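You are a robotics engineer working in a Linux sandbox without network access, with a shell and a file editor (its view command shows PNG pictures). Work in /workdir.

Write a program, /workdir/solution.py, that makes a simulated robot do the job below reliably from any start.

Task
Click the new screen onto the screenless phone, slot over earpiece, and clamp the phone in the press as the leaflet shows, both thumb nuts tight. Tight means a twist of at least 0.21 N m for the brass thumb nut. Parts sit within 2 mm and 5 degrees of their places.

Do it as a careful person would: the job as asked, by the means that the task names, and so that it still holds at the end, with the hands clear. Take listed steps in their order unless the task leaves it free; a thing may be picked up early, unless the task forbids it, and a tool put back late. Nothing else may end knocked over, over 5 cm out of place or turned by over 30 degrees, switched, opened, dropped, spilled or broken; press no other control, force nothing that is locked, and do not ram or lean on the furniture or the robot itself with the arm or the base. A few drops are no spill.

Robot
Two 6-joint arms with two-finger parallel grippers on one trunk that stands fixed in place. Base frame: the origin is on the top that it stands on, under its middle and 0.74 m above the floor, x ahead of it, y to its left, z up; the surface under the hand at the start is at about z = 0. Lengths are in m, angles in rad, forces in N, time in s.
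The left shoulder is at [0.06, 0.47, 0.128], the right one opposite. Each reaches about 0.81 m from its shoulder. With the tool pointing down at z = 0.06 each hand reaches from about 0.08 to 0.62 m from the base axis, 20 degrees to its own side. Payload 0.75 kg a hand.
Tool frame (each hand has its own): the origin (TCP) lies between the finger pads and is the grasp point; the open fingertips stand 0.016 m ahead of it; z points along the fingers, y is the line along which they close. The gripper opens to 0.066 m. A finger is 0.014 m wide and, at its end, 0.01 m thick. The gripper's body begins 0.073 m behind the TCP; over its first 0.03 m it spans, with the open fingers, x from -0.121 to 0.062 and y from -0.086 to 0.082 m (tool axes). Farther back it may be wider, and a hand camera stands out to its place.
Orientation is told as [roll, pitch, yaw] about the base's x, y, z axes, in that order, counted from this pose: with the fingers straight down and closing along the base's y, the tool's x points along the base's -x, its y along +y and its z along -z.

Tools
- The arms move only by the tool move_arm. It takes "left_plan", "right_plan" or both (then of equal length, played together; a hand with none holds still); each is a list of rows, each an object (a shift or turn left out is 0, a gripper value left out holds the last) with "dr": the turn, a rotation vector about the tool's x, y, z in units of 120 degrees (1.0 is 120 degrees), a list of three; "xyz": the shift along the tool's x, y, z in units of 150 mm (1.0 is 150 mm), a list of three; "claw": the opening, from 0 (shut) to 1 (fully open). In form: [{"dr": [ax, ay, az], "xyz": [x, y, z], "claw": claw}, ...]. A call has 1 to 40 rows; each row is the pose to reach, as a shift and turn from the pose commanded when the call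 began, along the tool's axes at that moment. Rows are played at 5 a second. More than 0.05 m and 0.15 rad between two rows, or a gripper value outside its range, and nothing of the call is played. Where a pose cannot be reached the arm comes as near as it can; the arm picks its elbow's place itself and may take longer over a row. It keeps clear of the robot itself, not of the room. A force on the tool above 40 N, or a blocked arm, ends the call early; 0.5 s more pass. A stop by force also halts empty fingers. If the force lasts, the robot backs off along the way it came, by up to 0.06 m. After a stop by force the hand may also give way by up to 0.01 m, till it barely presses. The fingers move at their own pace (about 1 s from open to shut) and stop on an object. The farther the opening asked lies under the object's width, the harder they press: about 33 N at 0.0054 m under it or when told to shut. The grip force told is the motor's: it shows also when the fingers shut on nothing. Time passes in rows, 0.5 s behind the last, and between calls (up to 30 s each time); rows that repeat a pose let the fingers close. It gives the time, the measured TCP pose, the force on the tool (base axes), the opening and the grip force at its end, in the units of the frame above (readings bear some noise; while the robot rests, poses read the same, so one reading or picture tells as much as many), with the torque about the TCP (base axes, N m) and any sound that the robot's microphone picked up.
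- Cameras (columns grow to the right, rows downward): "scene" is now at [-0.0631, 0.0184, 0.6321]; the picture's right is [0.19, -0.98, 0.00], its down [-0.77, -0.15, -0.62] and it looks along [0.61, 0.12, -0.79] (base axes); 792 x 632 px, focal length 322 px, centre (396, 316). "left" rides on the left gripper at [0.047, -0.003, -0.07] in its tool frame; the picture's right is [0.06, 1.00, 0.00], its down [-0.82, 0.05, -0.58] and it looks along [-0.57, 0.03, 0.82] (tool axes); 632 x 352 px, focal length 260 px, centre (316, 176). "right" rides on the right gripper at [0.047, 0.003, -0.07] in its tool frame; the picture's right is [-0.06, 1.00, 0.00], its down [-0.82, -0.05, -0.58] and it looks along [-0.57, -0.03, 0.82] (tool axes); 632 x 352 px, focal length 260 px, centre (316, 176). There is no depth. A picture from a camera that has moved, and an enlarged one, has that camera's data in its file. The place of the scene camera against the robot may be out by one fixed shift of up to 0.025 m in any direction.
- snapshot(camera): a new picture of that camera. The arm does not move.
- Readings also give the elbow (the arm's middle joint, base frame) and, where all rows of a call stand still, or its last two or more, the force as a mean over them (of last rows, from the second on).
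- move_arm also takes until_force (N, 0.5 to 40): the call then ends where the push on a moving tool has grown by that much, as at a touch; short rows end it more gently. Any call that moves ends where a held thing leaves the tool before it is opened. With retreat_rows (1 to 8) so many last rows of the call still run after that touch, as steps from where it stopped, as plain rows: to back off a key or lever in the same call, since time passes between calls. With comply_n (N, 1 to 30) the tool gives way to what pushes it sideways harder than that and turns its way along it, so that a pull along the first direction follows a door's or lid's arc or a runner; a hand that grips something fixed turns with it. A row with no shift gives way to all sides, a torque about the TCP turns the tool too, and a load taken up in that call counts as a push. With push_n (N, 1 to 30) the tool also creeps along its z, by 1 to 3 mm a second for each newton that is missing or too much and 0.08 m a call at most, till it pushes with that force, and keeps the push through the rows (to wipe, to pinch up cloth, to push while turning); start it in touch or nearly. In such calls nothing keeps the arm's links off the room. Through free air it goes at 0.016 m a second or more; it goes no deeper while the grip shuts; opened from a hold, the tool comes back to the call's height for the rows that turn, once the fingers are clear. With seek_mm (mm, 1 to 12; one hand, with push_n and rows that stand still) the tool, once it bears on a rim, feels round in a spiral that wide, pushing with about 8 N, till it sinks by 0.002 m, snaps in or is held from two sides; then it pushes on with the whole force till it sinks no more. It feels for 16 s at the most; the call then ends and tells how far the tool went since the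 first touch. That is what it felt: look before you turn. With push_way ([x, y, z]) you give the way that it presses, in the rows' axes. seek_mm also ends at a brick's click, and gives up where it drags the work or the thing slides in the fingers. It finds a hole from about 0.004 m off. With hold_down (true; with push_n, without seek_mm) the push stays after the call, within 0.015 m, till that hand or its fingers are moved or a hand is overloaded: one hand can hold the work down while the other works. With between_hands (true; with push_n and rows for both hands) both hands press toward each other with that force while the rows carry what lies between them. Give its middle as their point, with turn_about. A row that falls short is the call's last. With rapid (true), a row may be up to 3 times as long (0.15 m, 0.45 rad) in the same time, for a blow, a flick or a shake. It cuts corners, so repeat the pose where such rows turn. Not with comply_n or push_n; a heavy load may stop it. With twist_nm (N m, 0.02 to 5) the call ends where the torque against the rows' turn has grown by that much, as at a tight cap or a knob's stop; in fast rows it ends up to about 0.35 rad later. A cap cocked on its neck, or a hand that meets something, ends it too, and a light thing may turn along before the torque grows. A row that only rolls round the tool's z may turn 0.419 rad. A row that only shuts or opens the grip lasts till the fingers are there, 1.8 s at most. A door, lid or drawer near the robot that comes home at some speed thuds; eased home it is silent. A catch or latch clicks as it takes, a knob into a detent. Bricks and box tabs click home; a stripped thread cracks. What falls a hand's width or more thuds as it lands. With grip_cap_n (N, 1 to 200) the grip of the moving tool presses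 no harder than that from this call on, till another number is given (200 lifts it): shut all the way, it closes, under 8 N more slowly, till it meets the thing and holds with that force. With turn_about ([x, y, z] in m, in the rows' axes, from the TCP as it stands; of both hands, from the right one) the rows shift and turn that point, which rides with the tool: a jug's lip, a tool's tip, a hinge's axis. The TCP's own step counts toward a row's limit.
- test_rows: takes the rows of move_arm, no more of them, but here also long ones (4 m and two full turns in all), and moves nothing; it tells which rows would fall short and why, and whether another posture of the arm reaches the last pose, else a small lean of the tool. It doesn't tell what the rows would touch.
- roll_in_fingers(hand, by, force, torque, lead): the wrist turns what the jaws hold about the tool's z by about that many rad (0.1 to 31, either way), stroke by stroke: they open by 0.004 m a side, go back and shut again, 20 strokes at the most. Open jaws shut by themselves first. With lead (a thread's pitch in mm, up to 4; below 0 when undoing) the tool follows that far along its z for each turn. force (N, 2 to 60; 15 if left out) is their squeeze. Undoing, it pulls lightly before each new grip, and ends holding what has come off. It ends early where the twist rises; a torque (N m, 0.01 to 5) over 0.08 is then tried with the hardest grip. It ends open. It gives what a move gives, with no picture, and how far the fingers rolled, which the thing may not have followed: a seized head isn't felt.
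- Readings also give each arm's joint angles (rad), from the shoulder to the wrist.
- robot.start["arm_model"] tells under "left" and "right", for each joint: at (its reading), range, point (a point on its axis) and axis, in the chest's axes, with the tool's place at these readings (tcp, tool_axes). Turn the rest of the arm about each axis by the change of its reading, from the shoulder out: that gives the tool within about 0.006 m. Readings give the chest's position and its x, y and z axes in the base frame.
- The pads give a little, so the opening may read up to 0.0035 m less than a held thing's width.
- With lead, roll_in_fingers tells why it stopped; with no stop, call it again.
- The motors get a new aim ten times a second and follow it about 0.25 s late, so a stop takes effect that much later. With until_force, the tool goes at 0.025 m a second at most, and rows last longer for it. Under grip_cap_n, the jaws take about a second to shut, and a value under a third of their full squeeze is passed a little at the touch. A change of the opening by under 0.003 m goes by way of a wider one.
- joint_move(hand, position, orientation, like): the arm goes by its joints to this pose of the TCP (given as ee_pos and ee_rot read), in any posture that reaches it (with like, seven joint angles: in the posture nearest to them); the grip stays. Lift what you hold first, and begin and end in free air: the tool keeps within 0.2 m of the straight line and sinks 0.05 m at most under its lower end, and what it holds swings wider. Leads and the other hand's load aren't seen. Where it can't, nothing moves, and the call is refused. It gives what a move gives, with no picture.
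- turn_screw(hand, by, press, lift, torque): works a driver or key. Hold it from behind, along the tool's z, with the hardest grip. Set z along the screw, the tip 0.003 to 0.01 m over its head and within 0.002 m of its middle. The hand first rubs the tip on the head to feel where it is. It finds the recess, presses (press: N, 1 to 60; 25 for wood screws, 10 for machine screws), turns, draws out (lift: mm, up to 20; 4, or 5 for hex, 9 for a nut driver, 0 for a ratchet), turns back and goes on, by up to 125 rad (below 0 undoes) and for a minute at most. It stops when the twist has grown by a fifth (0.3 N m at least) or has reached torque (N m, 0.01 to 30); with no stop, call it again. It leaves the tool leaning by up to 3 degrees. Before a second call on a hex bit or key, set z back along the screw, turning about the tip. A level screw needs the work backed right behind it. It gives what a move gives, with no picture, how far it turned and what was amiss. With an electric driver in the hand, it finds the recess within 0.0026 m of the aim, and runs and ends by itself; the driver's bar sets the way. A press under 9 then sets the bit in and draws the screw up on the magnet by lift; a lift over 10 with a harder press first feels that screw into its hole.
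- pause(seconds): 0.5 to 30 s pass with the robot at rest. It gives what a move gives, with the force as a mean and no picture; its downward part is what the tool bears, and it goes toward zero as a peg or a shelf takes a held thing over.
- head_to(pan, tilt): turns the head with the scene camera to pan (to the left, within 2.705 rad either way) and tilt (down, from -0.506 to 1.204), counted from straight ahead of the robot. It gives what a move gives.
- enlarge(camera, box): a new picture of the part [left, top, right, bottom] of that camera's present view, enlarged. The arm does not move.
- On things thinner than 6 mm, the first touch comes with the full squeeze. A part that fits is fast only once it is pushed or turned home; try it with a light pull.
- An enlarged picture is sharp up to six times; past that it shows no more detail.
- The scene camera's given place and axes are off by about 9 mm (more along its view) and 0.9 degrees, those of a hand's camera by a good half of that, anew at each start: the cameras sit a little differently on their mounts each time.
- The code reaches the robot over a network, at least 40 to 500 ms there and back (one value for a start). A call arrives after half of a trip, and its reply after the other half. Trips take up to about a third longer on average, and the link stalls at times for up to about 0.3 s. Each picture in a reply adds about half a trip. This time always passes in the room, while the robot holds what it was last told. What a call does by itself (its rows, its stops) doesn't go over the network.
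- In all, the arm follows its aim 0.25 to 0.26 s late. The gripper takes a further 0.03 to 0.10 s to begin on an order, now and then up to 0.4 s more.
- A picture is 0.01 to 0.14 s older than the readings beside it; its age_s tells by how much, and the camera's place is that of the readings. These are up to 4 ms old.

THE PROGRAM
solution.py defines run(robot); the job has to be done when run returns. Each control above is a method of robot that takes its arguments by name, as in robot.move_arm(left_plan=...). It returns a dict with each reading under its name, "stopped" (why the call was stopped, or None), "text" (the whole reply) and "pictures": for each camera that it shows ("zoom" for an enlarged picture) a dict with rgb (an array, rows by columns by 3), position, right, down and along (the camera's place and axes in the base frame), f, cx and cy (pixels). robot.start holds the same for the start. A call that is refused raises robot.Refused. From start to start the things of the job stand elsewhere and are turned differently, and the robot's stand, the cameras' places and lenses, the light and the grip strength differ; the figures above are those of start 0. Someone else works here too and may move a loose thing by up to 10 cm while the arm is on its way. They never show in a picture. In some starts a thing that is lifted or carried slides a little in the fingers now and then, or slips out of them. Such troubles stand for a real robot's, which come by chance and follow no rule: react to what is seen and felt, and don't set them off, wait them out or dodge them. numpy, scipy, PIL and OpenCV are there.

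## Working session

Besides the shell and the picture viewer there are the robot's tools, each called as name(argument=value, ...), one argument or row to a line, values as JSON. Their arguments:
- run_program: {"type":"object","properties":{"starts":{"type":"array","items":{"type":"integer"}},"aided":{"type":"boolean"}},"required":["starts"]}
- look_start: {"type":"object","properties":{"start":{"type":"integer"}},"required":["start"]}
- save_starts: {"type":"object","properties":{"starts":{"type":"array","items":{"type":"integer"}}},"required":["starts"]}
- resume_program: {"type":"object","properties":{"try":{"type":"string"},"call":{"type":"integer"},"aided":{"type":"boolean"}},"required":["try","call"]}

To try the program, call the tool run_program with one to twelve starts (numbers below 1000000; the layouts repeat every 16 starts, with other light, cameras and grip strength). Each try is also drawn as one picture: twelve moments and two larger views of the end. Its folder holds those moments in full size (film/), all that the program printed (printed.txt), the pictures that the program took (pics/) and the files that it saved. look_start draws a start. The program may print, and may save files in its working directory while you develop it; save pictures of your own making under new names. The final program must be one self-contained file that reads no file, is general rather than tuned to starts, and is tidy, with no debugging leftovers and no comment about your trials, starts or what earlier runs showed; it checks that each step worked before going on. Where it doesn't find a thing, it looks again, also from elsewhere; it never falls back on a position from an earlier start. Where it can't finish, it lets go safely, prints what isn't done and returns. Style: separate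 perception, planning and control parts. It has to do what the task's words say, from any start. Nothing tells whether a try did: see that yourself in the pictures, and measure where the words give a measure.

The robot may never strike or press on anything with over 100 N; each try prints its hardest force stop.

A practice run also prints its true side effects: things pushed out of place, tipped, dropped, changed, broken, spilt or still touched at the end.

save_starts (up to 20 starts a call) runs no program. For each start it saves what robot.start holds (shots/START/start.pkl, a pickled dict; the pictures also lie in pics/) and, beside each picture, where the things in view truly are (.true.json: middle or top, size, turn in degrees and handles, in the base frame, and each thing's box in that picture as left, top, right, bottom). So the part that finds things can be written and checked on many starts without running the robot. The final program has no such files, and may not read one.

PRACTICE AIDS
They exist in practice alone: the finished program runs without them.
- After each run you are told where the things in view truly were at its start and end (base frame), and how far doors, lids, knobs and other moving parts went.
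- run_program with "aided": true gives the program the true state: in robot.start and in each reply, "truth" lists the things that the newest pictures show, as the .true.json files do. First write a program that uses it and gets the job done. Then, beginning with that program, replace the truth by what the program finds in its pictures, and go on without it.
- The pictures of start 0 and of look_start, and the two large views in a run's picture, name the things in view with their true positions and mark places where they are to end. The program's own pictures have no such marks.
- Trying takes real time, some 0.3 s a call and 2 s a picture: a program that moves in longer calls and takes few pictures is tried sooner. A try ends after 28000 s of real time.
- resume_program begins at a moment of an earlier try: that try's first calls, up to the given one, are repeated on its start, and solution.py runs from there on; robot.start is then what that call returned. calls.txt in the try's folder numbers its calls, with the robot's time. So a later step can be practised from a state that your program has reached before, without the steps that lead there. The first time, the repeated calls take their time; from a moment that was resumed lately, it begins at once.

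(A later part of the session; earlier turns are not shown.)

```bash
cd /workdir; cat src/e_control.py
```

```text
# =============================================================================
# Control
# =============================================================================

DOWN = np.diag([-1.0, 1.0, -1.0, 1.0])
JOINTS = [0, 1, 3, 4, 5, 6]
WAIST, SHOULDER, FOREARM, PITCH, ROLL = 0, 1, 3, 4, 5
TRAVEL_HEIGHT = 0.115


class Chain:
    """The kinematics of one arm."""

    def __init__(self, start, side):
        model, chest = start['arm_model'][side], np.array(start['chest position'])
        self.at = np.array(model['at'])[JOINTS]
        self.limits = np.array(model['range'])[JOINTS]
        self.points = np.array(model['point'])[JOINTS] + chest
        self.axes = np.array(model['axis'])[JOINTS]
        self.axes /= np.linalg.norm(self.axes, axis=1, keepdims=True)
        self.home = pose(model['tcp'] + chest, Rotation.from_matrix(np.array(model['tool_axes']).T).as_rotvec())
        self.shoulder = self.points[SHOULDER]
        self.clockwise = -np.sign(self.axes[ROLL, 2])
        self.wrist = apply(inv(self.home), self.points[PITCH])

    def forward(self, q):
        """The tool's pose and its Jacobian, in the tool's axes."""
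        T, points, axes = np.eye(4), [], []
        for point, axis, angle in zip(self.points, self.axes, q - self.at):
            points.append(apply(T, point))
            axes.append(T[:3, :3] @ axis)
            turn = pose(turn=axis * angle)
            turn[:3, 3] = point - turn[:3, :3] @ point
            T = T @ turn
        T, axes = T @ self.home, np.array(axes)
        return T, np.vstack([(np.cross(axes, T[:3, 3] - points) @ T[:3, :3]).T, (axes @ T[:3, :3]).T])

    def pose(self, q):
        return self.forward(q)[0]

    def inverse(self, T, q=None):
        q = self.guess(T) if q is None else q.copy()
        for _ in range(30):
            now, J = self.forward(q)
            miss = between(now, T)
            if norm(miss) < 1e-6:
                break
            step = np.linalg.solve(J.T @ J + 1e-5 * np.eye(6), J.T @ miss)
            q += step * min(1, 0.4 / np.abs(step).max())
        return q

    def guess(self, T):
        """The start posture, with the waist and the roll turned toward a pose."""
        (x0, y0), (x1, y1) = (self.points[PITCH] - self.shoulder)[:2], (apply(T, self.wrist) - self.shoulder)[:2]
        swing = wrap(np.arctan2(y1, x1) - np.arctan2(y0, x0))
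        q = self.at.copy()
        q[WAIST] += swing * np.sign(self.axes[WAIST, 2])
        q[ROLL] = wrap(q[ROLL] - self.clockwise * (yaw_of(T) - yaw_of(self.home) - swing))
        return q

    def stretch(self, T):
        """The distance from the shoulder to the wrist with the tool at a pose."""
        return norm(apply(T, self.wrist) - self.shoulder)

    def radius(self, q):
        return norm((self.pose(q)[:3, 3] - self.shoulder)[:2])


class HandError:
    """Learns how the true hand differs from its reading: by joint offsets, a shift, and a local rest."""

    OFFSETS = np.array([0.012, 0.012, 0.012, 0.025, 0.025, 0.04])
    LOCAL, OLD, NEW = spread(2, 2, 0.7, 0.7), spread(1.5, 1.5, 0.6, 0.6), spread(0.02, 0.02, 0.01, 0.01)

    def __init__(self, chain):
        self.chain = chain
        self.places, self.errors, self.weights = [], [], None

    def describe(self, q):
        T, J = self.chain.forward(q)
        return q, np.c_[J * self.OFFSETS, np.vstack([T[:3, :3].T * 5 * MM, np.zeros((3, 3))])]

    def covariance(self, a, b):
        return a[1] @ b[1].T + np.exp(-(norm(a[0] - b[0]) / 0.5) ** 2) * np.diag(self.LOCAL ** 2)

    def learn(self, q, error):
        older = [k for k, place in enumerate(self.places) if norm(place[0] - q) > 0.06][-25:]
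        self.places = [self.places[k] for k in older] + [self.describe(q)]
        self.errors = [self.errors[k] for k in older] + [error]
        K = np.block([[self.covariance(a, b) for b in self.places] for a in self.places])
        noise = np.concatenate([self.OLD] * len(older) + [self.NEW])
        self.weights = np.linalg.solve(K + np.diag(noise ** 2), np.concatenate(self.errors))

    def at(self, q):
        if not self.places:
            return np.zeros(6)
        here = self.describe(q)
        return np.hstack([self.covariance(here, place) for place in self.places]) @ self.weights


class Arm:
    """Moves one soft arm so that its true hand comes to the pose asked for.

    The joints sag, stick and then jump. Each aim therefore leads its joint by
    the friction, and fine moves are repeated until the readings are right.
    """

    JUMP, BIAS = 0.002, np.array([3, 6, 6, 5, 5, 4]) * 1e-3
    PUSHING = 18.0

    def __init__(self, robot, side, sounds):
        self.robot, self.side, self.sounds = robot, side, sounds
        self.chain = Chain(robot.start, side)
        self.error = HandError(self.chain)
        self.hand = Body('hand', gripper_shape())
        self.blades = [Body('blade', blade_shape(k), parent=self.hand) for k in (-1, 1)]
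        self.bulk = [self.hand] + self.blades
        self.q = np.array(robot.start[side + '_joint angles'])[JOINTS]
        self.reply = None
        self.read(robot.start)
        self.aim, self.bias, self.load = self.q.copy(), np.zeros(6), 0.0
        self.camera = Body('camera', parent=self.hand)
        self.camera.put(camera_pose(robot.start['pictures'][side]))
        self.mount = self.camera.local
        self.finger_views = []
        self.calibrate_camera(View(robot.start['pictures'][side], self.camera))
        self.parked = False

    # ----- readings -----

    def read(self, reply):
        if reply is not self.reply:
            self.sounds += re.findall('[a-z]+', reply.get('heard') or '')
        self.reply = reply
        turn = Rotation.from_euler('xyz', reply[self.side + '_ee_rot']).as_rotvec()
        self.q = self.chain.inverse(pose(reply[self.side + '_ee_pos'], turn) @ DOWN,
                                    np.array(reply[self.side + '_joint angles'])[JOINTS])
        self.gap = reply[self.side + '_finger_gap']
        self.hand.local = self.true_pose(self.q)
        for k, blade in zip((-1, 1), self.blades):
            blade.local = pose((0, k * self.gap / 2, 0))

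    def true_pose(self, q):
        return moved(self.chain.pose(q), self.error.at(q))

    def joints_for(self, T, near=None):
        q = self.chain.inverse(T, near)
        for _ in range(3):
            q = self.chain.inverse(T @ inv(moved(np.eye(4), self.error.at(q))), q)
        return q

    def learn(self):
        """Take the hand's present, measured pose as true."""
        self.error.learn(self.q, between(self.chain.pose(self.q), self.hand.world))

    def picture(self):
        return View(self.robot.snapshot(camera=self.side)['pictures'][self.side], self.camera)

    def calibrate_camera(self, view):
        """Find how the camera sits on the hand, from the fingers that it sees."""
        fingers = [Body('finger', finger_shape(k), blade.local, self.hand) for k, blade in zip((-1, 1), self.blades)]
        self.finger_views += [(view, finger) for finger in fingers]
        self.camera.local = self.mount
        Fit(self.finger_views, {self.camera: spread(4.5, 5, 0.35, 0.35)}, []).search((4, 2, 1)).refine()

    # ----- moves -----

    def sag(self, q):
        T = self.chain.pose(q)
        outward = (T[:3, 3] - self.chain.shoulder)[:2]
        lean = T[:2, 2] @ outward / norm(outward)
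        shoulder = (42 + 6.5 * self.load) * norm(outward) - 2.5
        return np.array([0, shoulder, 8.5 + 0.8 * self.load, 0, 8 * lean, 0]) * 1e-3 + self.bias

    def friction(self, q):
        return np.array([2.3, 3.5 + 23 * self.chain.radius(q), 7.5, 3.5, 4, 4]) * 1e-3

    def command(self, control, **arguments):
        try:
            self.read(control(**arguments))
        except self.robot.Refused as refusal:
            raise Trouble('the %s arm refused a move (%s)' % (self.side, refusal))

    def play(self, aims, claw=None, **options):
        """Send joint aims as rows. Tells whether they ran to their end; a stop is a trouble unless the options ask for one."""
        self.parked = False
        for k in range(0, len(aims), 40):
            origin, rows = self.chain.pose(self.aim), []
            for aim in aims[k:k + 40]:
                step = between(origin, self.chain.pose(aim))
                rows.append({'xyz': (step[:3] / 0.15).tolist(), 'dr': (step[3:] / (120 * DEG)).tolist()})
            if claw is not None:
                rows[0]['claw'] = claw
            self.command(self.robot.move_arm, **{self.side + '_plan': rows}, **options)
            self.aim = aim
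            stop = self.reply['stopped'] or ('out of reach' in self.reply['text'] and 'out of reach')
            if stop:
                self.rest()
                demand(options, 'the %s arm was %s' % (self.side, stop.split(';')[0]))
                return False
        return True

    def move_by_joints(self, aim):
        """Set the aim outright. Rows only shift it."""
        T = self.chain.pose(aim)
        self.command(self.robot.joint_move, hand=self.side, position=T[:3, 3].tolist(),
                     orientation=Rotation.from_matrix((T @ DOWN)[:3, :3]).as_euler('xyz').tolist(),
                     like=list(self.reply[self.side + '_joint angles']))
        self.aim = aim

    def rest(self):
        """After a stop, whose place is not told: aim so that the arm stays where it is."""
        self.aim = self.q.copy()
        self.move_by_joints(self.q - self.sag(self.q))

    def spaced(self, aims, stride):
        """The aims with others between them, so that no row is too long."""
        out, last = [], self.aim
        for aim in aims:
            step = between(self.chain.pose(last), self.chain.pose(aim))
            count = int(max(norm(step[:3]) / stride, norm(step[3:]) / 0.12, np.abs(aim - last).max() / 0.12)) + 1
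            out += [last + (aim - last) * (k + 1) / count for k in range(count)]
            last = aim
        return out

    def follow(self, way, stride, claw=None, rest=True, **options):
        """Go along joint readings. At the end the aim lets the joints rest, unless they are to push on."""
        aims, anchor, sense = [], self.q, np.zeros(6)
        for q in way:
            moves = np.abs(q - anchor) > 0.0012
            sense, anchor = np.where(moves, np.sign(q - anchor), sense), np.where(moves, q, anchor)
            aims.append(q - self.sag(q) + sense * self.friction(q))
        last = way[-1] - self.sag(way[-1]) if rest else aims[-1]
        self.play(self.spaced(aims, stride) + [aims[-1], last], claw, **options)

    def line(self, start, target, stride):
        """Joint readings along the straight way from a posture to a pose."""
        origin, way = self.true_pose(start), [start]
        step = between(origin, target)
        count = int(max(norm(step[:3]) / stride, norm(step[3:]) / 0.1)) + 1
        for k in range(count):
            way.append(self.joints_for(moved(origin, step * (k + 1) / count), way[-1]))
        return way[1:]

    def go(self, *targets, stride=14 * MM, **options):
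        """Go straight to each pose in turn."""
        way = [self.q]
        for target in targets:
            way += self.line(way[-1], target, stride)
        self.follow(way[1:], 30 * MM, **options)

    def travel(self, *targets, claw=None, lack=lambda T: TRAVEL_HEIGHT - T[2, 3]):
        """Up, over the poses and clear of the mast, and down to the last. lack(pose) tells how much higher the way must lie."""
        def lifted(T):
            return raised(T, max(lack(T), 0))

        up = self.line(self.q, lifted(self.hand.world), 10 * MM)
        tops = [self.joints_for(lifted(T)) for T in targets]
        across = [up[-1]]
        for goal in [self.clear_of_mast(q) for q in across + tops] + tops[-1:]:
            across += list(np.linspace(across[-1], goal, int(np.abs(goal - across[-1]).max() / 0.02) + 2)[1:])
        across = [self.joints_for(lifted(self.true_pose(q)), q) for q in self.thinned(across)]
        self.follow(self.thinned([self.q] + up) + across + self.line(tops[-1], targets[-1], 20 * MM), 45 * MM, claw)

    def thinned(self, way):
        """The way after its first posture, with as few rows as a calm pace allows."""
        out = [way[0]]
        for q, after in zip(way[1:], way[2:]):
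            step = between(self.chain.pose(out[-1]), self.chain.pose(after))
            if norm(step[:3]) > 32 * MM or norm(step[3:]) > 0.115:
                out.append(q)
        return out[1:] + [way[-1]]

    def clear_of_mast(self, q):
        q = q.copy()
        while norm(self.chain.pose(q)[:2, 3]) < 0.21:
            q[WAIST] -= 0.02
        return q

    def park(self):
        """Go out of the way, to where the arm hides nothing."""
        if not self.parked:
            place = pose((0.3, self.chain.shoulder[1], 0.22)) @ DOWN
            if self.hand.world[2, 3] < 0.2:
                self.travel(place)
            self.move_by_joints(self.chain.inverse(place))
            self.parked = True

    def nudge(self, miss):
        """Lessen miss(q), a vector in m, with the joints that promise most for their jumps."""
        now = miss(self.q)
        J = np.array([miss(self.q + 1e-3 * unit) - now for unit in np.eye(6)]).T / 1e-3
        options = []
        for chosen in list(product((False, True), repeat=6))[1:]:
            step, part = np.zeros(6), J[:, chosen]
            step[list(chosen)] = -np.linalg.solve(part.T @ part + 4e-4 * np.eye(sum(chosen)), part.T @ now)
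            if np.all(np.abs(step[list(chosen)]) > 0.0013):
                options.append((norm(now + J @ step) ** 2 + norm(part * self.JUMP) ** 2, step))
        if options:
            step = min(options, key=lambda option: option[0])[1]
            goal = self.q + step
            self.follow([goal], 30 * MM)
            self.bias = np.clip(self.bias + 0.2 * (step != 0) * np.clip(self.q - goal, -0.005, 0.005), -self.BIAS, self.BIAS)

    def settle(self, miss, good, tries):
        """Nudge until good(miss) holds, but do not keep pushing on something."""
        for _ in range(tries):
            if good(miss(self.q)) or norm(self.reply[self.side + '_force']) > self.PUSHING:
                return
            self.nudge(miss)

    def by_shoulder(self, q, height):
        """The posture that lies higher by the shoulder's turn alone."""
        return q - np.eye(6)[SHOULDER] * height / self.chain.radius(q)

    def sink(self, depth, **options):
        """Go down by the shoulder alone, while the other joints stick where they are."""
        self.follow([self.by_shoulder(self.q, -depth * k) for k in (0.3, 0.65, 1)], 30 * MM, **options)

    def ease(self, force):
        """Take the aim back until the hand presses with no more than about this force."""
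        share, resting = force / max(norm(self.reply[self.side + '_force']), force), self.q - self.sag(self.q)
        if share < 0.8:
            self.play([resting + share * (self.aim - resting)])

    def wipe(self, shift, force):
        """Press down on what is just below, and keep pressing along a level shift."""
        way = self.line(self.q, shifted(self.hand.world, shift), max(3.5 * MM, norm(shift) / 26))
        down = -self.chain.pose(self.aim)[2, :3]
        self.follow([self.q] * 9 + way, 30 * MM, push_n=force, push_way=down.tolist())
        self.rest()

    @property
    def wound(self):
        """How far the wrist is rolled from its middle, clockwise from above."""
        return self.chain.clockwise * self.q[ROLL]

    @property
    def roll_lag(self):
        """How far the wrist's roll trails its aim, clockwise from above."""
        return self.chain.clockwise * self.aim[ROLL] - self.wound

    def roll_to(self, angle, gap=None, **options):
        """Turn the hand about its own axis, after opening to a gap if one is given. Tells whether it got there."""
        turn = np.eye(6)[ROLL] * (self.chain.clockwise * angle - self.aim[ROLL])
        aims = list(np.linspace(self.aim, self.aim + turn, int(norm(turn) / 0.4) + 2))
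        return self.play(aims if gap else aims[1:], gap and gap / FULL_GAP, **options)

    def grip(self, gap):
        """Open to a gap, or shut with 0."""
        self.play([self.aim], claw=min(gap / FULL_GAP, 1.0))
```

```bash
cd /workdir; cat src/f_plan.py; cat /tmp/rim.py
```

```text
# =============================================================================
# Planning
# =============================================================================

Move = namedtuple('Move', 'cost arm source grasp goal scrapes', defaults=[False])

# Of each part in the press: how high its underside lies when it is seated and when it enters its guide,
# and how high the things under the fingertips stand. Then how far the fingertips should reach below its
# underside for a firm hold, how closely it must be lined up, and its weight (N).
Handling = namedtuple('Handling', 'seat entry ledge depth play weight')
HANDLING = {name: Handling(*np.array(sizes) * MM, weight) for name, sizes, weight in [
    ('mould', (14.0, 61.0, 14.0, 3.0, 1.0), 1.0), ('phone', (22.0, 26.0, 14.0, 4.5, 0.85), 0.8),
    ('screen', (28.5, 29.5, 28.7, 6.5, 0.6), 0.2), ('pad', (29.5, 61.0, 29.5, 3.5, 1.0), 1.1),
    ('plate', (37.5, 61.0, 37.5, 2.5, 1.0), 3.0), ('nut', (55.0, 61.0, 47.5, -2.0, 0.9), 0.7)]}
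PLATE_TOP = 47.5 * MM
LONGEST_STRETCH, TABLE_FRONT = 0.59, 0.53
TIP_CORNERS = FINGER_TIP + np.array([[-4.8, 0, 0], [4.8, 0, 0]]) * MM
FINGER_PAD = FINGER_TIP - (0, 0, 4 * MM)
WHEEL_MIDDLE = np.array([0, 0, 9.9]) * MM


def opening_for(part):
    return min(part.shape.width + 14 * MM, FULL_GAP)


def tool_over(yaw, lean, height, centre=FINGER_TIP):
    """The tool's pose with a point of it over the origin, and with the fingertips at a height."""
    turn = flat(0, 0, 0, yaw) @ DOWN @ pose(turn=(0, lean, 0))
    return shifted(turn, (*-apply(turn, centre)[:2], height - apply(turn, TIP_CORNERS)[:, 2].min()))


def grasp_pose(part, yaw, lean, along, depth):
    """The tool's pose in a part's axes. A nut is held on the wrist's own axis."""
    return shifted(tool_over(yaw, lean, -depth, FINGER_TIP * (part.shape.symmetry > 0, 1, 1)), (along, 0, 0))


def is_upset(part):
    """Whether this is a nut that lies on its rim or on its back."""
    return not part.shape.symmetry and tilt_of(part.world) > 45 * DEG


def alike(part, T):
    """All poses in which a part lies just as it does at T."""
    return [T @ flat(0, 0, 0, yaw) for yaw in np.arange(0, 2 * np.pi - 0.01, part.shape.symmetry or 15 * DEG)]


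def cloud(shape, spacing=7 * MM):
    """Points all over a shape's solids."""
    points = []
    for corners in shape.corners:
        for k, a in enumerate(corners):
            points += [np.linspace(a, b, int(norm(a - b) / spacing) + 2) for b in corners[:k]]
    return np.unique((np.vstack(points) / (3 * MM)).round(), axis=0) * 3 * MM


def finger_sweep(part, margin):
    """Points on the fingers all along their way from open to shut on a part, in the tool's axes."""
    return np.array([(x, k * (gap / 2 + y), FINGER_TIP[2] - h)
                     for gap in np.linspace(part.shape.width, opening_for(part), 3) for k in (-1, 1)
                     for h in np.array([0, 8, 16, 28, 40]) * MM for y in (0.1 * h, 2.8 * MM + 0.45 * h + margin)
                     for x in np.linspace(TIP_CORNERS[0, 0] - 0.35 * h - margin, TIP_CORNERS[1, 0] + 0.22 * h + margin, 4)])


class Planner:
    """Chooses the arm and the grasp that take a part from where it is to where it belongs."""

    LEANS = np.array([0, 5, -5, 10, -10, 15, -15, 20, -20, 25, -25, 30, -30]) * DEG
    TIPS = np.array([(32, -52), (-46, 36), (25, -40), (-30, 32), (12, -45), (-15, 36), (0, -50), (0, 0)]) * DEG

    def __init__(self, bench, arms):
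        self.bench, self.arms = bench, arms
        self.body_points = cloud(gripper_shape())

    def reach_cost(self, arm, T):
        stretch = arm.chain.stretch(raised(T, max(TRAVEL_HEIGHT - T[2, 3], 0)))
        roll = abs(arm.chain.guess(T)[ROLL])
        if stretch > LONGEST_STRETCH or roll > 2.8:
            return np.inf
        near_leaflet = apply(T, self.body_points[::20])[:, 0].max() - 0.5
        return 80 * max(stretch - 0.56, 0) + 0.3 * roll + 30 * max(near_leaflet, 0)

    @staticmethod
    def joints_allow(arm, T):
        for target in (T, raised(T, max(TRAVEL_HEIGHT - T[2, 3], 0))):
            q = arm.chain.inverse(target)
            inside = np.all((q > arm.chain.limits[:, 0] + 0.08) & (q < arm.chain.limits[:, 1] - 0.08))
            if not inside or q[PITCH] < 0.3 or norm(between(arm.chain.pose(q), target)) > 1e-4:
                return False
        return True

    def crowding(self, part, T):
        """The cost of the gripper's body coming near the robot, or near the things other than a part."""
        points = apply(T, self.body_points)
        room, from_robot = self.bench.room(points, [part]), self.bench.fixtures[0].distance(points)
        return max(6 - room / MM, 0) ** 2 / 5 + max(22 - from_robot / MM, 0) / 2 if room > 0 else np.inf

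    def moves(self, part, goals):
        """The possible moves with the firmest hold, the cheapest first, as far as reach can tell."""
        found = []
        alongs = {'phone': [0, 15, -15, 30, -30], 'screen': [0, 15, -15, 30, -30], 'nut': [0]}.get(part.name, [0, 12, -12])
        sources = alike(part, part.world)
        yaws = (0, np.pi) if part.shape.symmetry > np.pi else (0,)
        for arm, yaw, lean, along in product(self.arms, yaws, self.LEANS, alongs):
            grasp = grasp_pose(part, yaw, lean, along * MM, HANDLING[part.name].depth)
            starts = sorted((self.reach_cost(arm, T @ grasp), k) for k, T in enumerate(sources))[:12]
            if starts[0][0] < np.inf:
                ends = sorted((self.reach_cost(arm, T @ grasp), k) for k, T in enumerate(goals))[:2]
                awkward = 0.08 * abs(lean) / DEG + 0.06 * abs(along)
                found += [Move(awkward + a + b, arm, sources[k], grasp, goals[j]) for a, k in starts for b, j in ends]
        return sorted((move for move in found if move.cost < np.inf), key=lambda move: move.cost)

    def rise_for(self, part, points):
        """How far points must rise to be above all things but a part."""
        return (self.bench.ground(points, [part]) - points[:, 2]).max()

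    def fitted(self, part, move, sweeps):
        """The move with the fingertips no deeper than what lies under them allows. It is void if too little is held then."""
        rise, wide_rise = (self.rise_for(part, apply(move.source @ move.grasp, sweep)) / move.source[2, 2] for sweep in sweeps)
        if part.shape.top + HANDLING[part.name].depth - rise < min(0.7 * part.shape.top, 4.5 * MM):
            return move._replace(cost=np.inf)
        cost = move.cost + 0.1 * (max(rise, 0) + max(wide_rise, 0)) / MM
        return move._replace(grasp=raised(move.grasp, max(rise, 0)), cost=cost, scrapes=rise > -1.2 * MM)

    def best(self, part, goals, avoid=()):
        """The best move that the joints allow and that leaves room for the fingers and the gripper, or None."""
        best, sweeps = Move(np.inf, *[None] * 4), [finger_sweep(part, margin * MM) for margin in (1.5, 6)]
        for move in self.moves(part, goals)[:400]:
            if move.cost >= best.cost:
                break
            move = self.fitted(part, move, sweeps)
            start, end = move.source @ move.grasp, move.goal @ move.grasp
            if move.cost < best.cost and self.joints_allow(move.arm, start) and self.joints_allow(move.arm, end):
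                cost = move.cost + self.crowding(part, start) + self.crowding(part, end)
                cost += 1.5 * sum(norm(between(start, tried) * (1, 1, 1, 0.05, 0.05, 0.05)) < 6 * MM for tried in avoid)
                if cost < best.cost:
                    best = move._replace(cost=cost)
        return best if best.cost < np.inf else None

    def ways_out(self, part, without):
        """Level shifts, the shortest first, that take a part past everything to flat ground with room for the fingers."""
        sole, lengths = apply(part.world, part.shape.sole(1.5 * MM)), np.arange(1, 41) * 5 * MM
        strips = [(x * MM, k * (part.shape.width / 2 + y * MM), 0) for x in (-20, 0, 20) for y in (10, 20) for k in (-1, 1)]
        berth = apply(level_over(part, 0), np.vstack([part.shape.sole(-4 * MM), strips]))
        highest = np.maximum(sole[:, 2], self.bench.ground(sole, without)) + 1 * MM
        found = []
        for angle in yaw_of(part.world) + np.arange(24) * 15 * DEG:
            shifts = lengths[:, None] * (np.cos(angle), np.sin(angle), 0)
            under, round_about = (self.bench.ground((points + shifts[:, None]).reshape(-1, 3), without).reshape(len(shifts), -1)
                                  for points in (sole, berth))
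            passes = np.logical_and.accumulate((under <= highest).all(axis=1) & (berth[:, 0].max() + shifts[:, 0] < TABLE_FRONT))
            ends = (np.ptp(round_about, axis=1) < 0.5 * MM) & (round_about.max(axis=1) < 5 * MM) & (lengths > 18 * MM)
            found += list(shifts[passes & ends][:1])
        return sorted(found, key=norm)

    def drag(self, part, goals):
        """The arm, the tool's pose and the shift that drag a part free, pushing no nut aside if possible. Or None."""
        lying = part.local
        starts = self.approaches(flat(*apply(lying, (0, 0, part.shape.top)), yaw_of(lying)))
        for without in ([part], [part] + [nut for nut in self.bench.nuts if nut not in self.bench.stack]):
            options = []
            for shift in self.ways_out(part, without)[:10]:
                hands = [(arm, T) for arm, T in starts
                         if self.reach_cost(arm, shifted(T, shift)) < np.inf and self.joints_allow(arm, shifted(T, shift))]
                if hands and len(options) < 4:
                    part.local = shifted(level_over(part, 3 * MM), shift)
                    move = self.best(part, goals)
                    part.local = lying
                    options.append((25 * norm(shift) + (8 if move is None else move.cost), *hands[0], shift))
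            if options:
                return min(options, key=lambda option: option[0])[1:]
        return None

    def bare_spots(self, shape, side):
        """Level poses on the bare table within reach of both arms, those toward a side (y) first."""
        spots = [flat(x, y, 0, yaw) for x in np.arange(0.12, 0.25, 0.02) for y in np.arange(-0.2, 0.21, 0.04)
                 for yaw in ((np.pi / 2, np.pi / 3, 2 * np.pi / 3) if shape.symmetry else (0,))]
        return sorted((T for T in spots if self.bench.is_bare(T, shape)), key=lambda T: norm(T[:2, 3] - (0.17, side)))

    def relay(self, part, goals):
        """A move to a bare spot from which the other arm can go on, or None."""
        moves = (self.best(part, alike(part, spot)) for spot in self.bare_spots(part.shape, 0.3 * goals[0][1, 3])[:4])
        return next((move for move in moves if move is not None), None)

    def cost_at(self, arm, part, T):
        """The cost of a far leaning tool's pose by reach, by room and by how awkward it is for the wrist."""
        cost = self.reach_cost(arm, T)
        if cost == np.inf or not self.joints_allow(arm, T):
            return np.inf
        q = arm.chain.inverse(T)
        return cost + self.crowding(part, T) + 2 * max(abs(q[FOREARM]) - 0.9, 0) + 3 * max(0.8 - q[PITCH], 0)

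    def tipping(self, nut):
        """A move that tips a nut from its back to its rim, or from its rim upright, by leaning the hand over. Or None."""
        axis, middle = nut.world[:3, 2], apply(nut.world, WHEEL_MIDDLE)
        yaws = np.arctan2(axis[1], axis[0]) + np.arange(12) * 30 * DEG
        sweeps, options = [finger_sweep(nut, margin * MM) for margin in (1.5, 5)], []
        for yaw, (first, then) in product(yaws, self.TIPS):
            start = shifted(tool_over(yaw, first, middle[2] - 5 * MM, FINGER_PAD), middle * (1, 1, 0))
            rise, wide_rise = (self.rise_for(nut, apply(start, sweep)) for sweep in sweeps)
            grasp = inv(nut.world) @ raised(start, max(rise + 2 * MM, 0))
            left = tilt_of(tool_over(0, then, 0) @ inv(grasp))
            if abs(start[:3, 1] @ axis) < 0.2 and rise < 2.5 * MM:
                cost = 0.03 * max(left / DEG - 20, 0) + 6 * (left > 62 * DEG) + 6 * (left > 106 * DEG) + 0.1 * max(wide_rise, 0) / MM
                options += [(cost + self.cost_at(arm, nut, nut.world @ grasp), arm, grasp, then) for arm in self.arms]
        best, spots = Move(np.inf, *[None] * 4), self.bare_spots(nut.shape, middle[1])[:36:2]
        for cost, arm, grasp, lean in sorted(options, key=lambda option: option[0])[:8]:
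            for spot, yaw in product(spots if cost < best.cost else (), yaws):
                goal = spot @ tool_over(yaw, lean, 0, FINGER_PAD) @ inv(grasp)
                goal = raised(goal, -nut.shape.lowest(goal))
                again = shifted(tool_over(yaw, 0, 10 * MM), spot[:3, 3])
                total = cost + self.reach_cost(arm, again) + 3 * norm(spot[:2, 3] - middle[:2])
                if total < best.cost:
                    total += self.cost_at(arm, nut, goal @ grasp)
                    best = min(best, Move(total, arm, nut.world, grasp, goal), key=lambda move: move.cost)
        return best if best.cost < np.inf else None

    def approaches(self, spot, centre=FINGER_TIP):
        """Arms and tool poses with the fingertips at a level pose, the easiest first."""
        options = []
        for arm, yaw, lean in product(self.arms, np.arange(0, 360, 30) * DEG, self.LEANS):
            T = spot @ tool_over(yaw, lean, 0, centre)
            options.append((self.reach_cost(arm, T) + 0.08 * abs(lean) / DEG + 1.2 * abs(np.sin(yaw)), arm, T))
        options = sorted((option for option in options if option[0] < np.inf), key=lambda option: option[0])[:16]
        options = [(cost + self.crowding(None, T), arm, T) for cost, arm, T in options if self.joints_allow(arm, T)]
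        return [option[1:] for option in sorted(options, key=lambda option: option[0]) if option[0] < np.inf]

    def staging(self, arm, part, entry):
        """Poses that take a held part over open ground to beside the press, where a fall does the least harm."""
        x, y, _ = (part.world - self.bench.press.world)[:3, 3]
        beyond = x > 0 and abs(y) < 0.1 + part.shape.length / 2
        for beside in ([85 * MM, 45 * MM] if beyond else []) + [max(-85 * MM, 0.2 - entry[0, 3])]:
            stage = shifted(entry, (beside, 0, 0))
            corner = shifted(stage, (0, np.clip((part.world - entry)[1, 3], -0.19, 0.19), 0))
            way = [T for T in (corner, stage) if self.reach_cost(arm, T @ inv(part.local)) < np.inf]
            if way and way[-1] is stage:
                return way
        return [stage]

    def touch(self, part, x, y):
        """The arm and the tool's pose with which shut fingers press on a point of a part's top."""
        options = self.approaches(flat(*apply(part.world, (x, y, part.shape.top)), yaw_of(part.world)))
        demand(options, 'the %s is out of reach' % part.name)
        return options[0]

    def lookouts(self, x, y):
        """Arms and tool poses, from two sides at most, from which a hand's camera looks down on a spot."""
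        options = self.approaches(flat(x, y, 0.15, 0), centre=(-0.05, 0, 0.16))
        return options[:1] + [option for option in options if option[1][:3, 0] @ options[0][1][:3, 0] < 0.6][:1]

    def turner(self, nut):
        """The arm that reaches a nut best with an upright hand, and that hand's pose in mid-stroke."""
        T = flat(*nut.world[:2, 3], PLATE_TOP, 0) @ grasp_pose(nut, 0, 0, 0, -6.5 * MM)
        arm = min(self.arms, key=lambda arm: arm.chain.stretch(T))
        return arm, T @ pose(turn=(0, 0, -arm.chain.clockwise * arm.chain.guess(T)[ROLL]))


exec(open('/workdir/dev/off.py').read())
_draw=lambda *a:None
cases=[('045_start228',261),('045_start228',303),('046_start234',216),('046_start234',258),('046_start234',273),('046_start234',288),('045_start228',213),('046_start234',236),('046_start234',305),('045_start222',192)]
if len(sys.argv)>1: cases=[cases[int(k)] for k in sys.argv[1:]]
m0=Bench.match; rows=[]
def match(s,part,view,sigma,fallen):
    r=m0(s,part,view,sigma,fallen); rows.append((r,outline_match(view,part,'brass or glare'),part.world.copy())); return r
Bench.match=match
for run,call in cases:
    job=state(run,7,Replay(run,call)); b=job.bench; b.new_overview()
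    ref={'045_start228':(0.473,0.085),'046_start234':(0.415,0.117),'045_start222':(0.23,-0.12)}[run]
    nut=min(b.nuts,key=lambda n:norm(n.world[:2,3]-ref)); rows.clear()
    if run=='045_start228':
        o=[n for n in b.nuts if n is not nut][0]; o.local=job.turner.on_stud(1,48*MM); b.stack.append(o)
    print('==',run,call); b.find(nut,fallen=True)
    for r,iou,T in sorted(rows,key=lambda x:-x[0])[:5]: print('   %.2f iou %.2f'%(r,iou),_p(T),'axis',T[:3,2])
    r,iou,T=max(rows,key=lambda x:x[1]); print('   best iou: %.2f iou %.2f'%(r,iou),_p(T),'axis',T[:3,2],len(rows))
```

```bash
cd /workdir; sed -n 1,330p src/g_job.py
```

```text
# =============================================================================
# The job
# =============================================================================

def offset_from(seat, part):
    """How a part lies against the nearest of the poses that are as good as its seat."""
    return min((between(T, part.world) for T in alike(part, seat)), key=lambda off: abs(off[5]))


def is_near(part, seat):
    off = offset_from(seat, part)
    return norm(off[:2]) < 10 * MM and norm(off[3:]) < 15 * DEG


def is_slab(part):
    """Whether a part goes over both studs."""
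    return part.shape.length > 2 * STUD_X


def sits(part, seat):
    off = offset_from(seat, part)
    if not part.shape.symmetry:
        return norm(off[:2]) < 1.6 * MM and -10 * MM < off[2] < 2 * MM and norm(off[3:5]) < 8 * DEG
    level = norm(off[3:5] * (0.6 if is_slab(part) else 1, 1)) < 2 * DEG
    return norm(off[:2]) < 1.6 * MM and -3.5 * MM < off[2] < 2 * MM and level and abs(off[5]) < 3 * DEG


class Handler:
    """Picks parts up and puts them down, with one arm at a time."""

    ATTEMPTS = 16
    CARRY_HEIGHT = 48 * MM
    SPOTS = [(0.3, 0.3), (0.3, -0.3), (0.14, 0.2), (0.14, -0.2), (0.44, 0.16), (0.44, -0.16), (0.24, 0.0),
             (0.44, 0.44), (0.44, -0.44), (0.0, 0.24), (0.0, -0.24)]

    def __init__(self, arms, bench, planner, clicked):
        self.arms, self.bench, self.planner, self.clicked = arms, bench, planner, clicked

    def make_room_for(self, arm):
        for other in self.arms:
            if other is not arm:
                other.park()

    def locate(self, part):
        """Find a part anew: with the arms out of the way, else from above where it was last, else all over the bench."""
        bench = self.bench
        self.make_room_for(None)
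        bench.new_overview()
        if bench.find(part, fallen=True):
            return
        for x, y in [part.world[:2, 3]] + self.SPOTS:
            for arm, place in self.planner.lookouts(x, y):
                self.make_room_for(arm)
                arm.travel(place, claw=1.0)
                if bench.find(part, arm.picture(), (x - 0.13, x + 0.13, y - 0.13, y + 0.13), fallen=True):
                    return
        raise Trouble('the %s is not to be seen' % part.name)

    # ----- picking up -----

    def look_at_loose(self, arm, part, wide):
        demand(self.bench.sight_part(arm, part, wide), 'the %s is not where it was' % part.name)

    def pick(self, part, move):
        arm = move.arm
        part.local = move.source
        over = (22 * MM if is_upset(part) else part.shape.top - apply(move.grasp, TIP_CORNERS)[:, 2].min()) + 7 * MM
        across = (part.world @ move.grasp)[:3, 1]
        along = np.cross(across, (0, 0, 1)) / np.hypot(*across[:2])
        up = np.cross(along, across)

        def target(height):
            return shifted(part.world @ move.grasp, height * up)

        def bring_to(height, sideways, upward, tries):
            scales = np.array([along * (0.3 if part.shape.symmetry else 1), across, up * sideways / upward])

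            def miss(q):
                T = arm.true_pose(q)
                return np.r_[scales @ apply(T - target(height), FINGER_TIP), between(target(0), T)[3:] * (0.11, 0.04, 0.04)]
            arm.settle(miss, lambda m: np.abs(m).max() < sideways, tries)

        self.make_room_for(arm)
        arm.travel(raised(target(0), (38 if is_upset(part) else 60) * MM), claw=opening_for(part) / FULL_GAP)
        self.look_at_loose(arm, part, wide=True)
        arm.go(target(over))
        self.look_at_loose(arm, part, wide=False)
        bring_to(over, max((opening_for(part) - part.shape.width) / 2 - 2.2 * MM, 1.3 * MM) / 1.5, 4 * MM, 5)
        last = 1.5 * MM * move.scrapes
        arm.go(target(last), stride=5 * MM)
        demand((arm.hand.world - target(last))[2, 3] < 4.5 * MM, 'the fingers find no room beside the %s' % part.name)
        bring_to(last, 1.8 * MM, (1.5 if move.scrapes else 1) * MM, 3)
        if move.scrapes:
            arm.sink((arm.hand.world - target(0))[2, 3] + 2 * MM, rest=False)
            arm.ease(8)
        arm.grip(0)
        demand(self.holds(arm, part), 'the fingers missed the %s' % part.name)
        part.attach(arm.hand)
        arm.load = HANDLING[part.name].weight

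    @staticmethod
    def holds(arm, part):
        return -5 * MM < arm.gap - part.shape.width < 2 * MM

    @staticmethod
    def overhang(part):
        """How far the fingertips reach below a held part."""
        return -apply(inv(part.local), TIP_CORNERS)[:, 2].min()

    def carry(self, arm, part, *places):
        """Take a held part by way of poses: low over the bench, and above the studs."""
        points = np.vstack([apply(part.local, cloud(part.shape, 15 * MM)), FINGER_TIP, *arm.hand.shape.corners])

        def lack(T):
            x, y, z = apply(inv(self.bench.press.world) @ T, points).T
            away = np.hypot(np.maximum(np.abs(x) - STUD_X, 0), y)
            return (np.clip(STUD_TOP + 50 * MM - away, self.CARRY_HEIGHT, STUD_TOP + 14 * MM) - z).max()

        arm.travel(*(place @ inv(part.local) for place in places), lack=lack)

    # ----- putting down -----

    def look_at_held(self, arm, part, wide=False):
        demand(self.holds(arm, part), 'the %s slipped' % part.name)
        demand(self.bench.sight_stack(arm, part, wide), 'the %s is not to be seen in the hand' % part.name)

    def look_at_placed(self, arm, part, wide=False):
        demand(self.bench.sight_stack(arm, part, wide), 'the %s is not to be seen in the press' % part.name)

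    def bring_over(self, arm, part, entry):
        """Bring a held part over its place in the press. The grip is checked before the part passes the studs."""
        def hand(height, beside=0.0):
            return shifted(entry(), (beside, 0, height)) @ inv(part.local)

        if norm(between(entry(), part.world) * (1, 1, 0, 0.05, 0.05, 0.05)) < 15 * MM:
            arm.go(raised(arm.hand.world, max(entry()[2, 3] - part.world[2, 3], 0) + 8 * MM))
        else:
            self.carry(arm, part, *self.planner.staging(arm, part, raised(entry(), max(55 * MM - entry()[2, 3], 0))))
            demand(self.holds(arm, part) and self.bench.sight_held(arm, part), 'the %s slipped' % part.name)
            arm.go(hand(14 * MM, (part.world - entry())[0, 3]), hand(14 * MM))
        self.look_at_held(arm, part, wide=True)
        arm.go(hand(4 * MM))

    def line_up(self, arm, part, entry):
        """Hold the part a little above its entry, so that sinking by the shoulder brings it there."""
        ends = np.array([[-0.42, 0, 0], [0.42, 0, 0]]) * part.shape.length * (part.shape.symmetry > 0)

        def miss(q):
            held = arm.true_pose(q) @ part.local
            above = held[2, 3] - entry()[2, 3]
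            off = apply(arm.true_pose(arm.by_shoulder(q, -above)) @ part.local, ends) - apply(entry(), ends)
            return np.r_[off[:, :2].ravel(), 0.3 * (above - 4 * MM), 0.03 * held[:2, 2]]

        def within(share):
            return lambda m: max(norm(m[:2]), norm(m[2:4]), *np.abs(m[4:])) < share * HANDLING[part.name].play

        for lap in range(4):
            arm.settle(miss, within(1.0 if lap else 1.3), 6)
            self.look_at_held(arm, part)
            if within(1.15 + 0.1 * lap)(miss(arm.q)):
                return
        demand(within(2)(miss(arm.q)), 'the %s does not line up' % part.name)

    def enter(self, arm, part, entry, end):
        """Start a held part into its guide, if it has one, on its way down to the pose end(). After a miss, aim against it."""
        ends, lead = [[-0.42 * part.shape.length, 0, 0], [0.42 * part.shape.length, 0, 0]], np.zeros(3)
        guided = (entry() - end())[2, 3] > 3 * MM
        for attempt in range(4):
            self.line_up(arm, part, lambda: shifted(entry(), lead))
            misses = []
            for most in (12 * MM, 5 * MM) if guided else (12 * MM,):
                arm.sink(min(part.world[2, 3] - end()[2, 3] + 0.5 * MM, most))
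                if guided:
                    self.look_at_held(arm, part)
                misses.append((part.world - entry())[:3, 3] * (1, 1, 0))
                if guided and apply(part.world, ends)[:, 2].max() < entry()[2, 3] - 1.5 * MM:
                    return
            if not guided and norm(misses[0]) < (1.2 + 0.3 * attempt ** 2) * MM:
                return
            lead = np.clip(lead - (0.6 if guided else 0.3) * misses[0], -1 * MM, 1 * MM)
            arm.go(shifted(entry(), lead + (0, 0, 4 * MM)) @ inv(part.local))
        raise Trouble('the %s does not go in' % part.name)

    def slide_down(self, arm, part, end):
        """Lower a part along its guide. Where it binds, set it straight and go on."""
        def miss(q):
            off = between(end(), arm.true_pose(q) @ part.local)
            return np.r_[off[:2], 0.05 * off[3:]]

        for attempt in range(4):
            if part.world[2, 3] < end()[2, 3] + 2.5 * MM:
                return
            if attempt:
                arm.follow([arm.q], 30 * MM)
                self.look_at_held(arm, part)
                arm.settle(miss, lambda m: np.abs(m).max() < 0.6 * MM, 3)
            arm.go(raised(end(), -0.5 * MM) @ inv(part.local), stride=6 * MM)

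    @staticmethod
    def let_go(arm, part):
        part.attach(None)
        arm.grip(arm.gap + 7 * MM)
        arm.load = 0.0
        arm.go(raised(arm.hand.world, 35 * MM))

    def place(self, arm, part, seat):
        """Put a held part in the press, as far down as the fingertips can follow it."""
        sizes = HANDLING[part.name]

        def no_lower_than(height):
            return raised(seat(), max(height, sizes.ledge + 1 * MM + self.overhang(part)) - sizes.seat)

        entry, end = partial(no_lower_than, sizes.entry), partial(no_lower_than, sizes.seat)
        self.bring_over(arm, part, entry)
        self.enter(arm, part, entry, end)
        self.slide_down(arm, part, end)
        self.let_go(arm, part)
        part.local = raised(part.local, max(sizes.seat - part.world[2, 3], -10 * MM))
        self.look_at_placed(arm, part)

    def set_down(self, arm, part, place):
        """Lay a held part on the bench."""
        place = raised(place, max(-apply(place @ inv(part.local), TIP_CORNERS)[:, 2].min(), -2 * MM))
        self.carry(arm, part, raised(place, 15 * MM))
        arm.go(place @ inv(part.local), stride=4 * MM)
        self.let_go(arm, part)

    def back_out(self, part, source):
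        """After a trouble: put the part back if it is still held, and leave the hands empty."""
        for arm in self.arms:
            if part.rides_on(arm.hand) and arm.gap > 10 * MM:
                try:
                    self.set_down(arm, part, source)
                except Trouble as trouble:
                    print('While putting the %s back: %s.' % (part.name, trouble))
        self.bench.forget(part)
        for arm in self.arms:
            arm.load = 0.0
            if not arm.parked:
                arm.grip(max(opening_for(part), arm.gap))

    # ----- pressing -----

    def hover(self, part, arm, T):
        """Bring shut fingers just over the pose T, in which they touch a part in the press."""
        self.make_room_for(arm)
        arm.travel(raised(T, 15 * MM), claw=0.0)
        self.look_at_placed(arm, part)
        arm.go(raised(T, 3 * MM))
        arm.settle(lambda q: (arm.true_pose(q) - T)[:2, 3], lambda m: norm(m) < 3 * MM, 2)

    def press_on(self, part, along, done):
        """Press on a part in the press with shut fingers, and then harder unless done() holds."""
        arm, T = self.planner.touch(part, along, 0)
        self.hover(part, arm, T)
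        for depth in (10 * MM, 13 * MM):
            arm.sink(depth, rest=False)
            if done():
                break
        arm.go(raised(T, 30 * MM))
        self.look_at_placed(arm, part)

    def press_home(self, part, seat):
        """Press on the higher end of a slab that hangs on the studs."""
        for gently in (True, False):
            if sits(part, seat) or norm((part.world - seat)[:2, 3]) > 3 * MM or part.world[2, 3] > STUD_TOP - 5 * MM:
                return
            self.press_on(part, 45 * MM * np.clip(part.world[2, 0] / (2 * DEG), -1, 1), lambda: gently)

    def slide_home(self, screen, seat):
        """Slide a screen that lies a little off on the phone to its place: by its middle, or by an end if it is turned."""
        for _ in range(4):
            off = between(seat, screen.world)
            if self.clicked() or sits(screen, seat) or not is_near(screen, seat) or abs(off[2]) > 4 * MM:
                return
            spots = np.array([(x * MM, 0, screen.shape.top) for x in ((-42, 42) if abs(off[5]) > 2 * DEG else (0,))])
            shifts = (apply(seat, spots) - apply(screen.world, spots)) * (1, 1, 0)
            k = np.linalg.norm(shifts, axis=1).argmax()
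            arm, T = self.planner.touch(screen, spots[k, 0], 0)
            self.hover(screen, arm, T)
            arm.wipe(shifts[k] * (1 + 3 * MM / max(norm(shifts[k]), 1 * MM)), 2.7)
            arm.go(raised(arm.hand.world, 30 * MM))
            screen.local = shifted(screen.local, shifts[k] / len(spots))
            self.look_at_placed(arm, screen, wide=True)

    def see_home(self, part, seat):
        """Help a part that is nearly in its place. Tells whether it sits then."""
        if is_slab(part):
            self.press_home(part, seat)
        elif part is self.bench.screen:
            self.slide_home(part, seat)
        return sits(part, seat) or (part is self.bench.screen and self.clicked())

    # ----- parts that have gone astray -----

    def inspect(self, part, seat):
        """Take a close look at a part that has been found anew."""
        arm, T = self.planner.touch(part, 0, 0)
        self.make_room_for(arm)
        arm.travel(raised(T, 40 * MM), claw=opening_for(part) / FULL_GAP)
        seen = self.bench.sight_fallen(arm, part)
        demand(seen or not is_near(part, seat), 'the %s is not to be seen in the press' % part.name)

    def drag(self, part, arm, T, shift):
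        """Drag a part by pressing on its middle with shut fingers."""
        self.make_room_for(arm)
        arm.travel(raised(T, 25 * MM), claw=0.0)
        arm.go(raised(T, 3 * MM + 10 * MM * tilt_of(part.world)))
        arm.wipe(shift * (1 + 12 * MM / norm(shift)), 2.5 + HANDLING[part.name].weight)
        arm.go(raised(arm.hand.world, 30 * MM))

    # ----- whole moves -----

    def put_aside(self, part, move):
        demand(move is not None, 'the %s is out of reach' % part.name)
        self.pick(part, move)
        self.set_down(move.arm, part, move.goal)

    def attempt(self, part, seat, missed):
        """One try at bringing a part to its seat, or into a state from which it gets there. Tells whether it sits."""
        goals = alike(part, seat())
        move = None if is_upset(part) else self.planner.best(part, goals, avoid=missed)
        hard = move is None or len(missed) >= (1 if tilt_of(part.world) > 2 * DEG else 2)
        drag = self.planner.drag(part, goals) if hard and part.shape.symmetry and not self.lies_well(part, move) else None
        if drag is not None:
            missed.clear()
            self.drag(part, *drag)
        elif move is not None:
            missed.append(move.source @ move.grasp)
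            self.pick(part, move)
```

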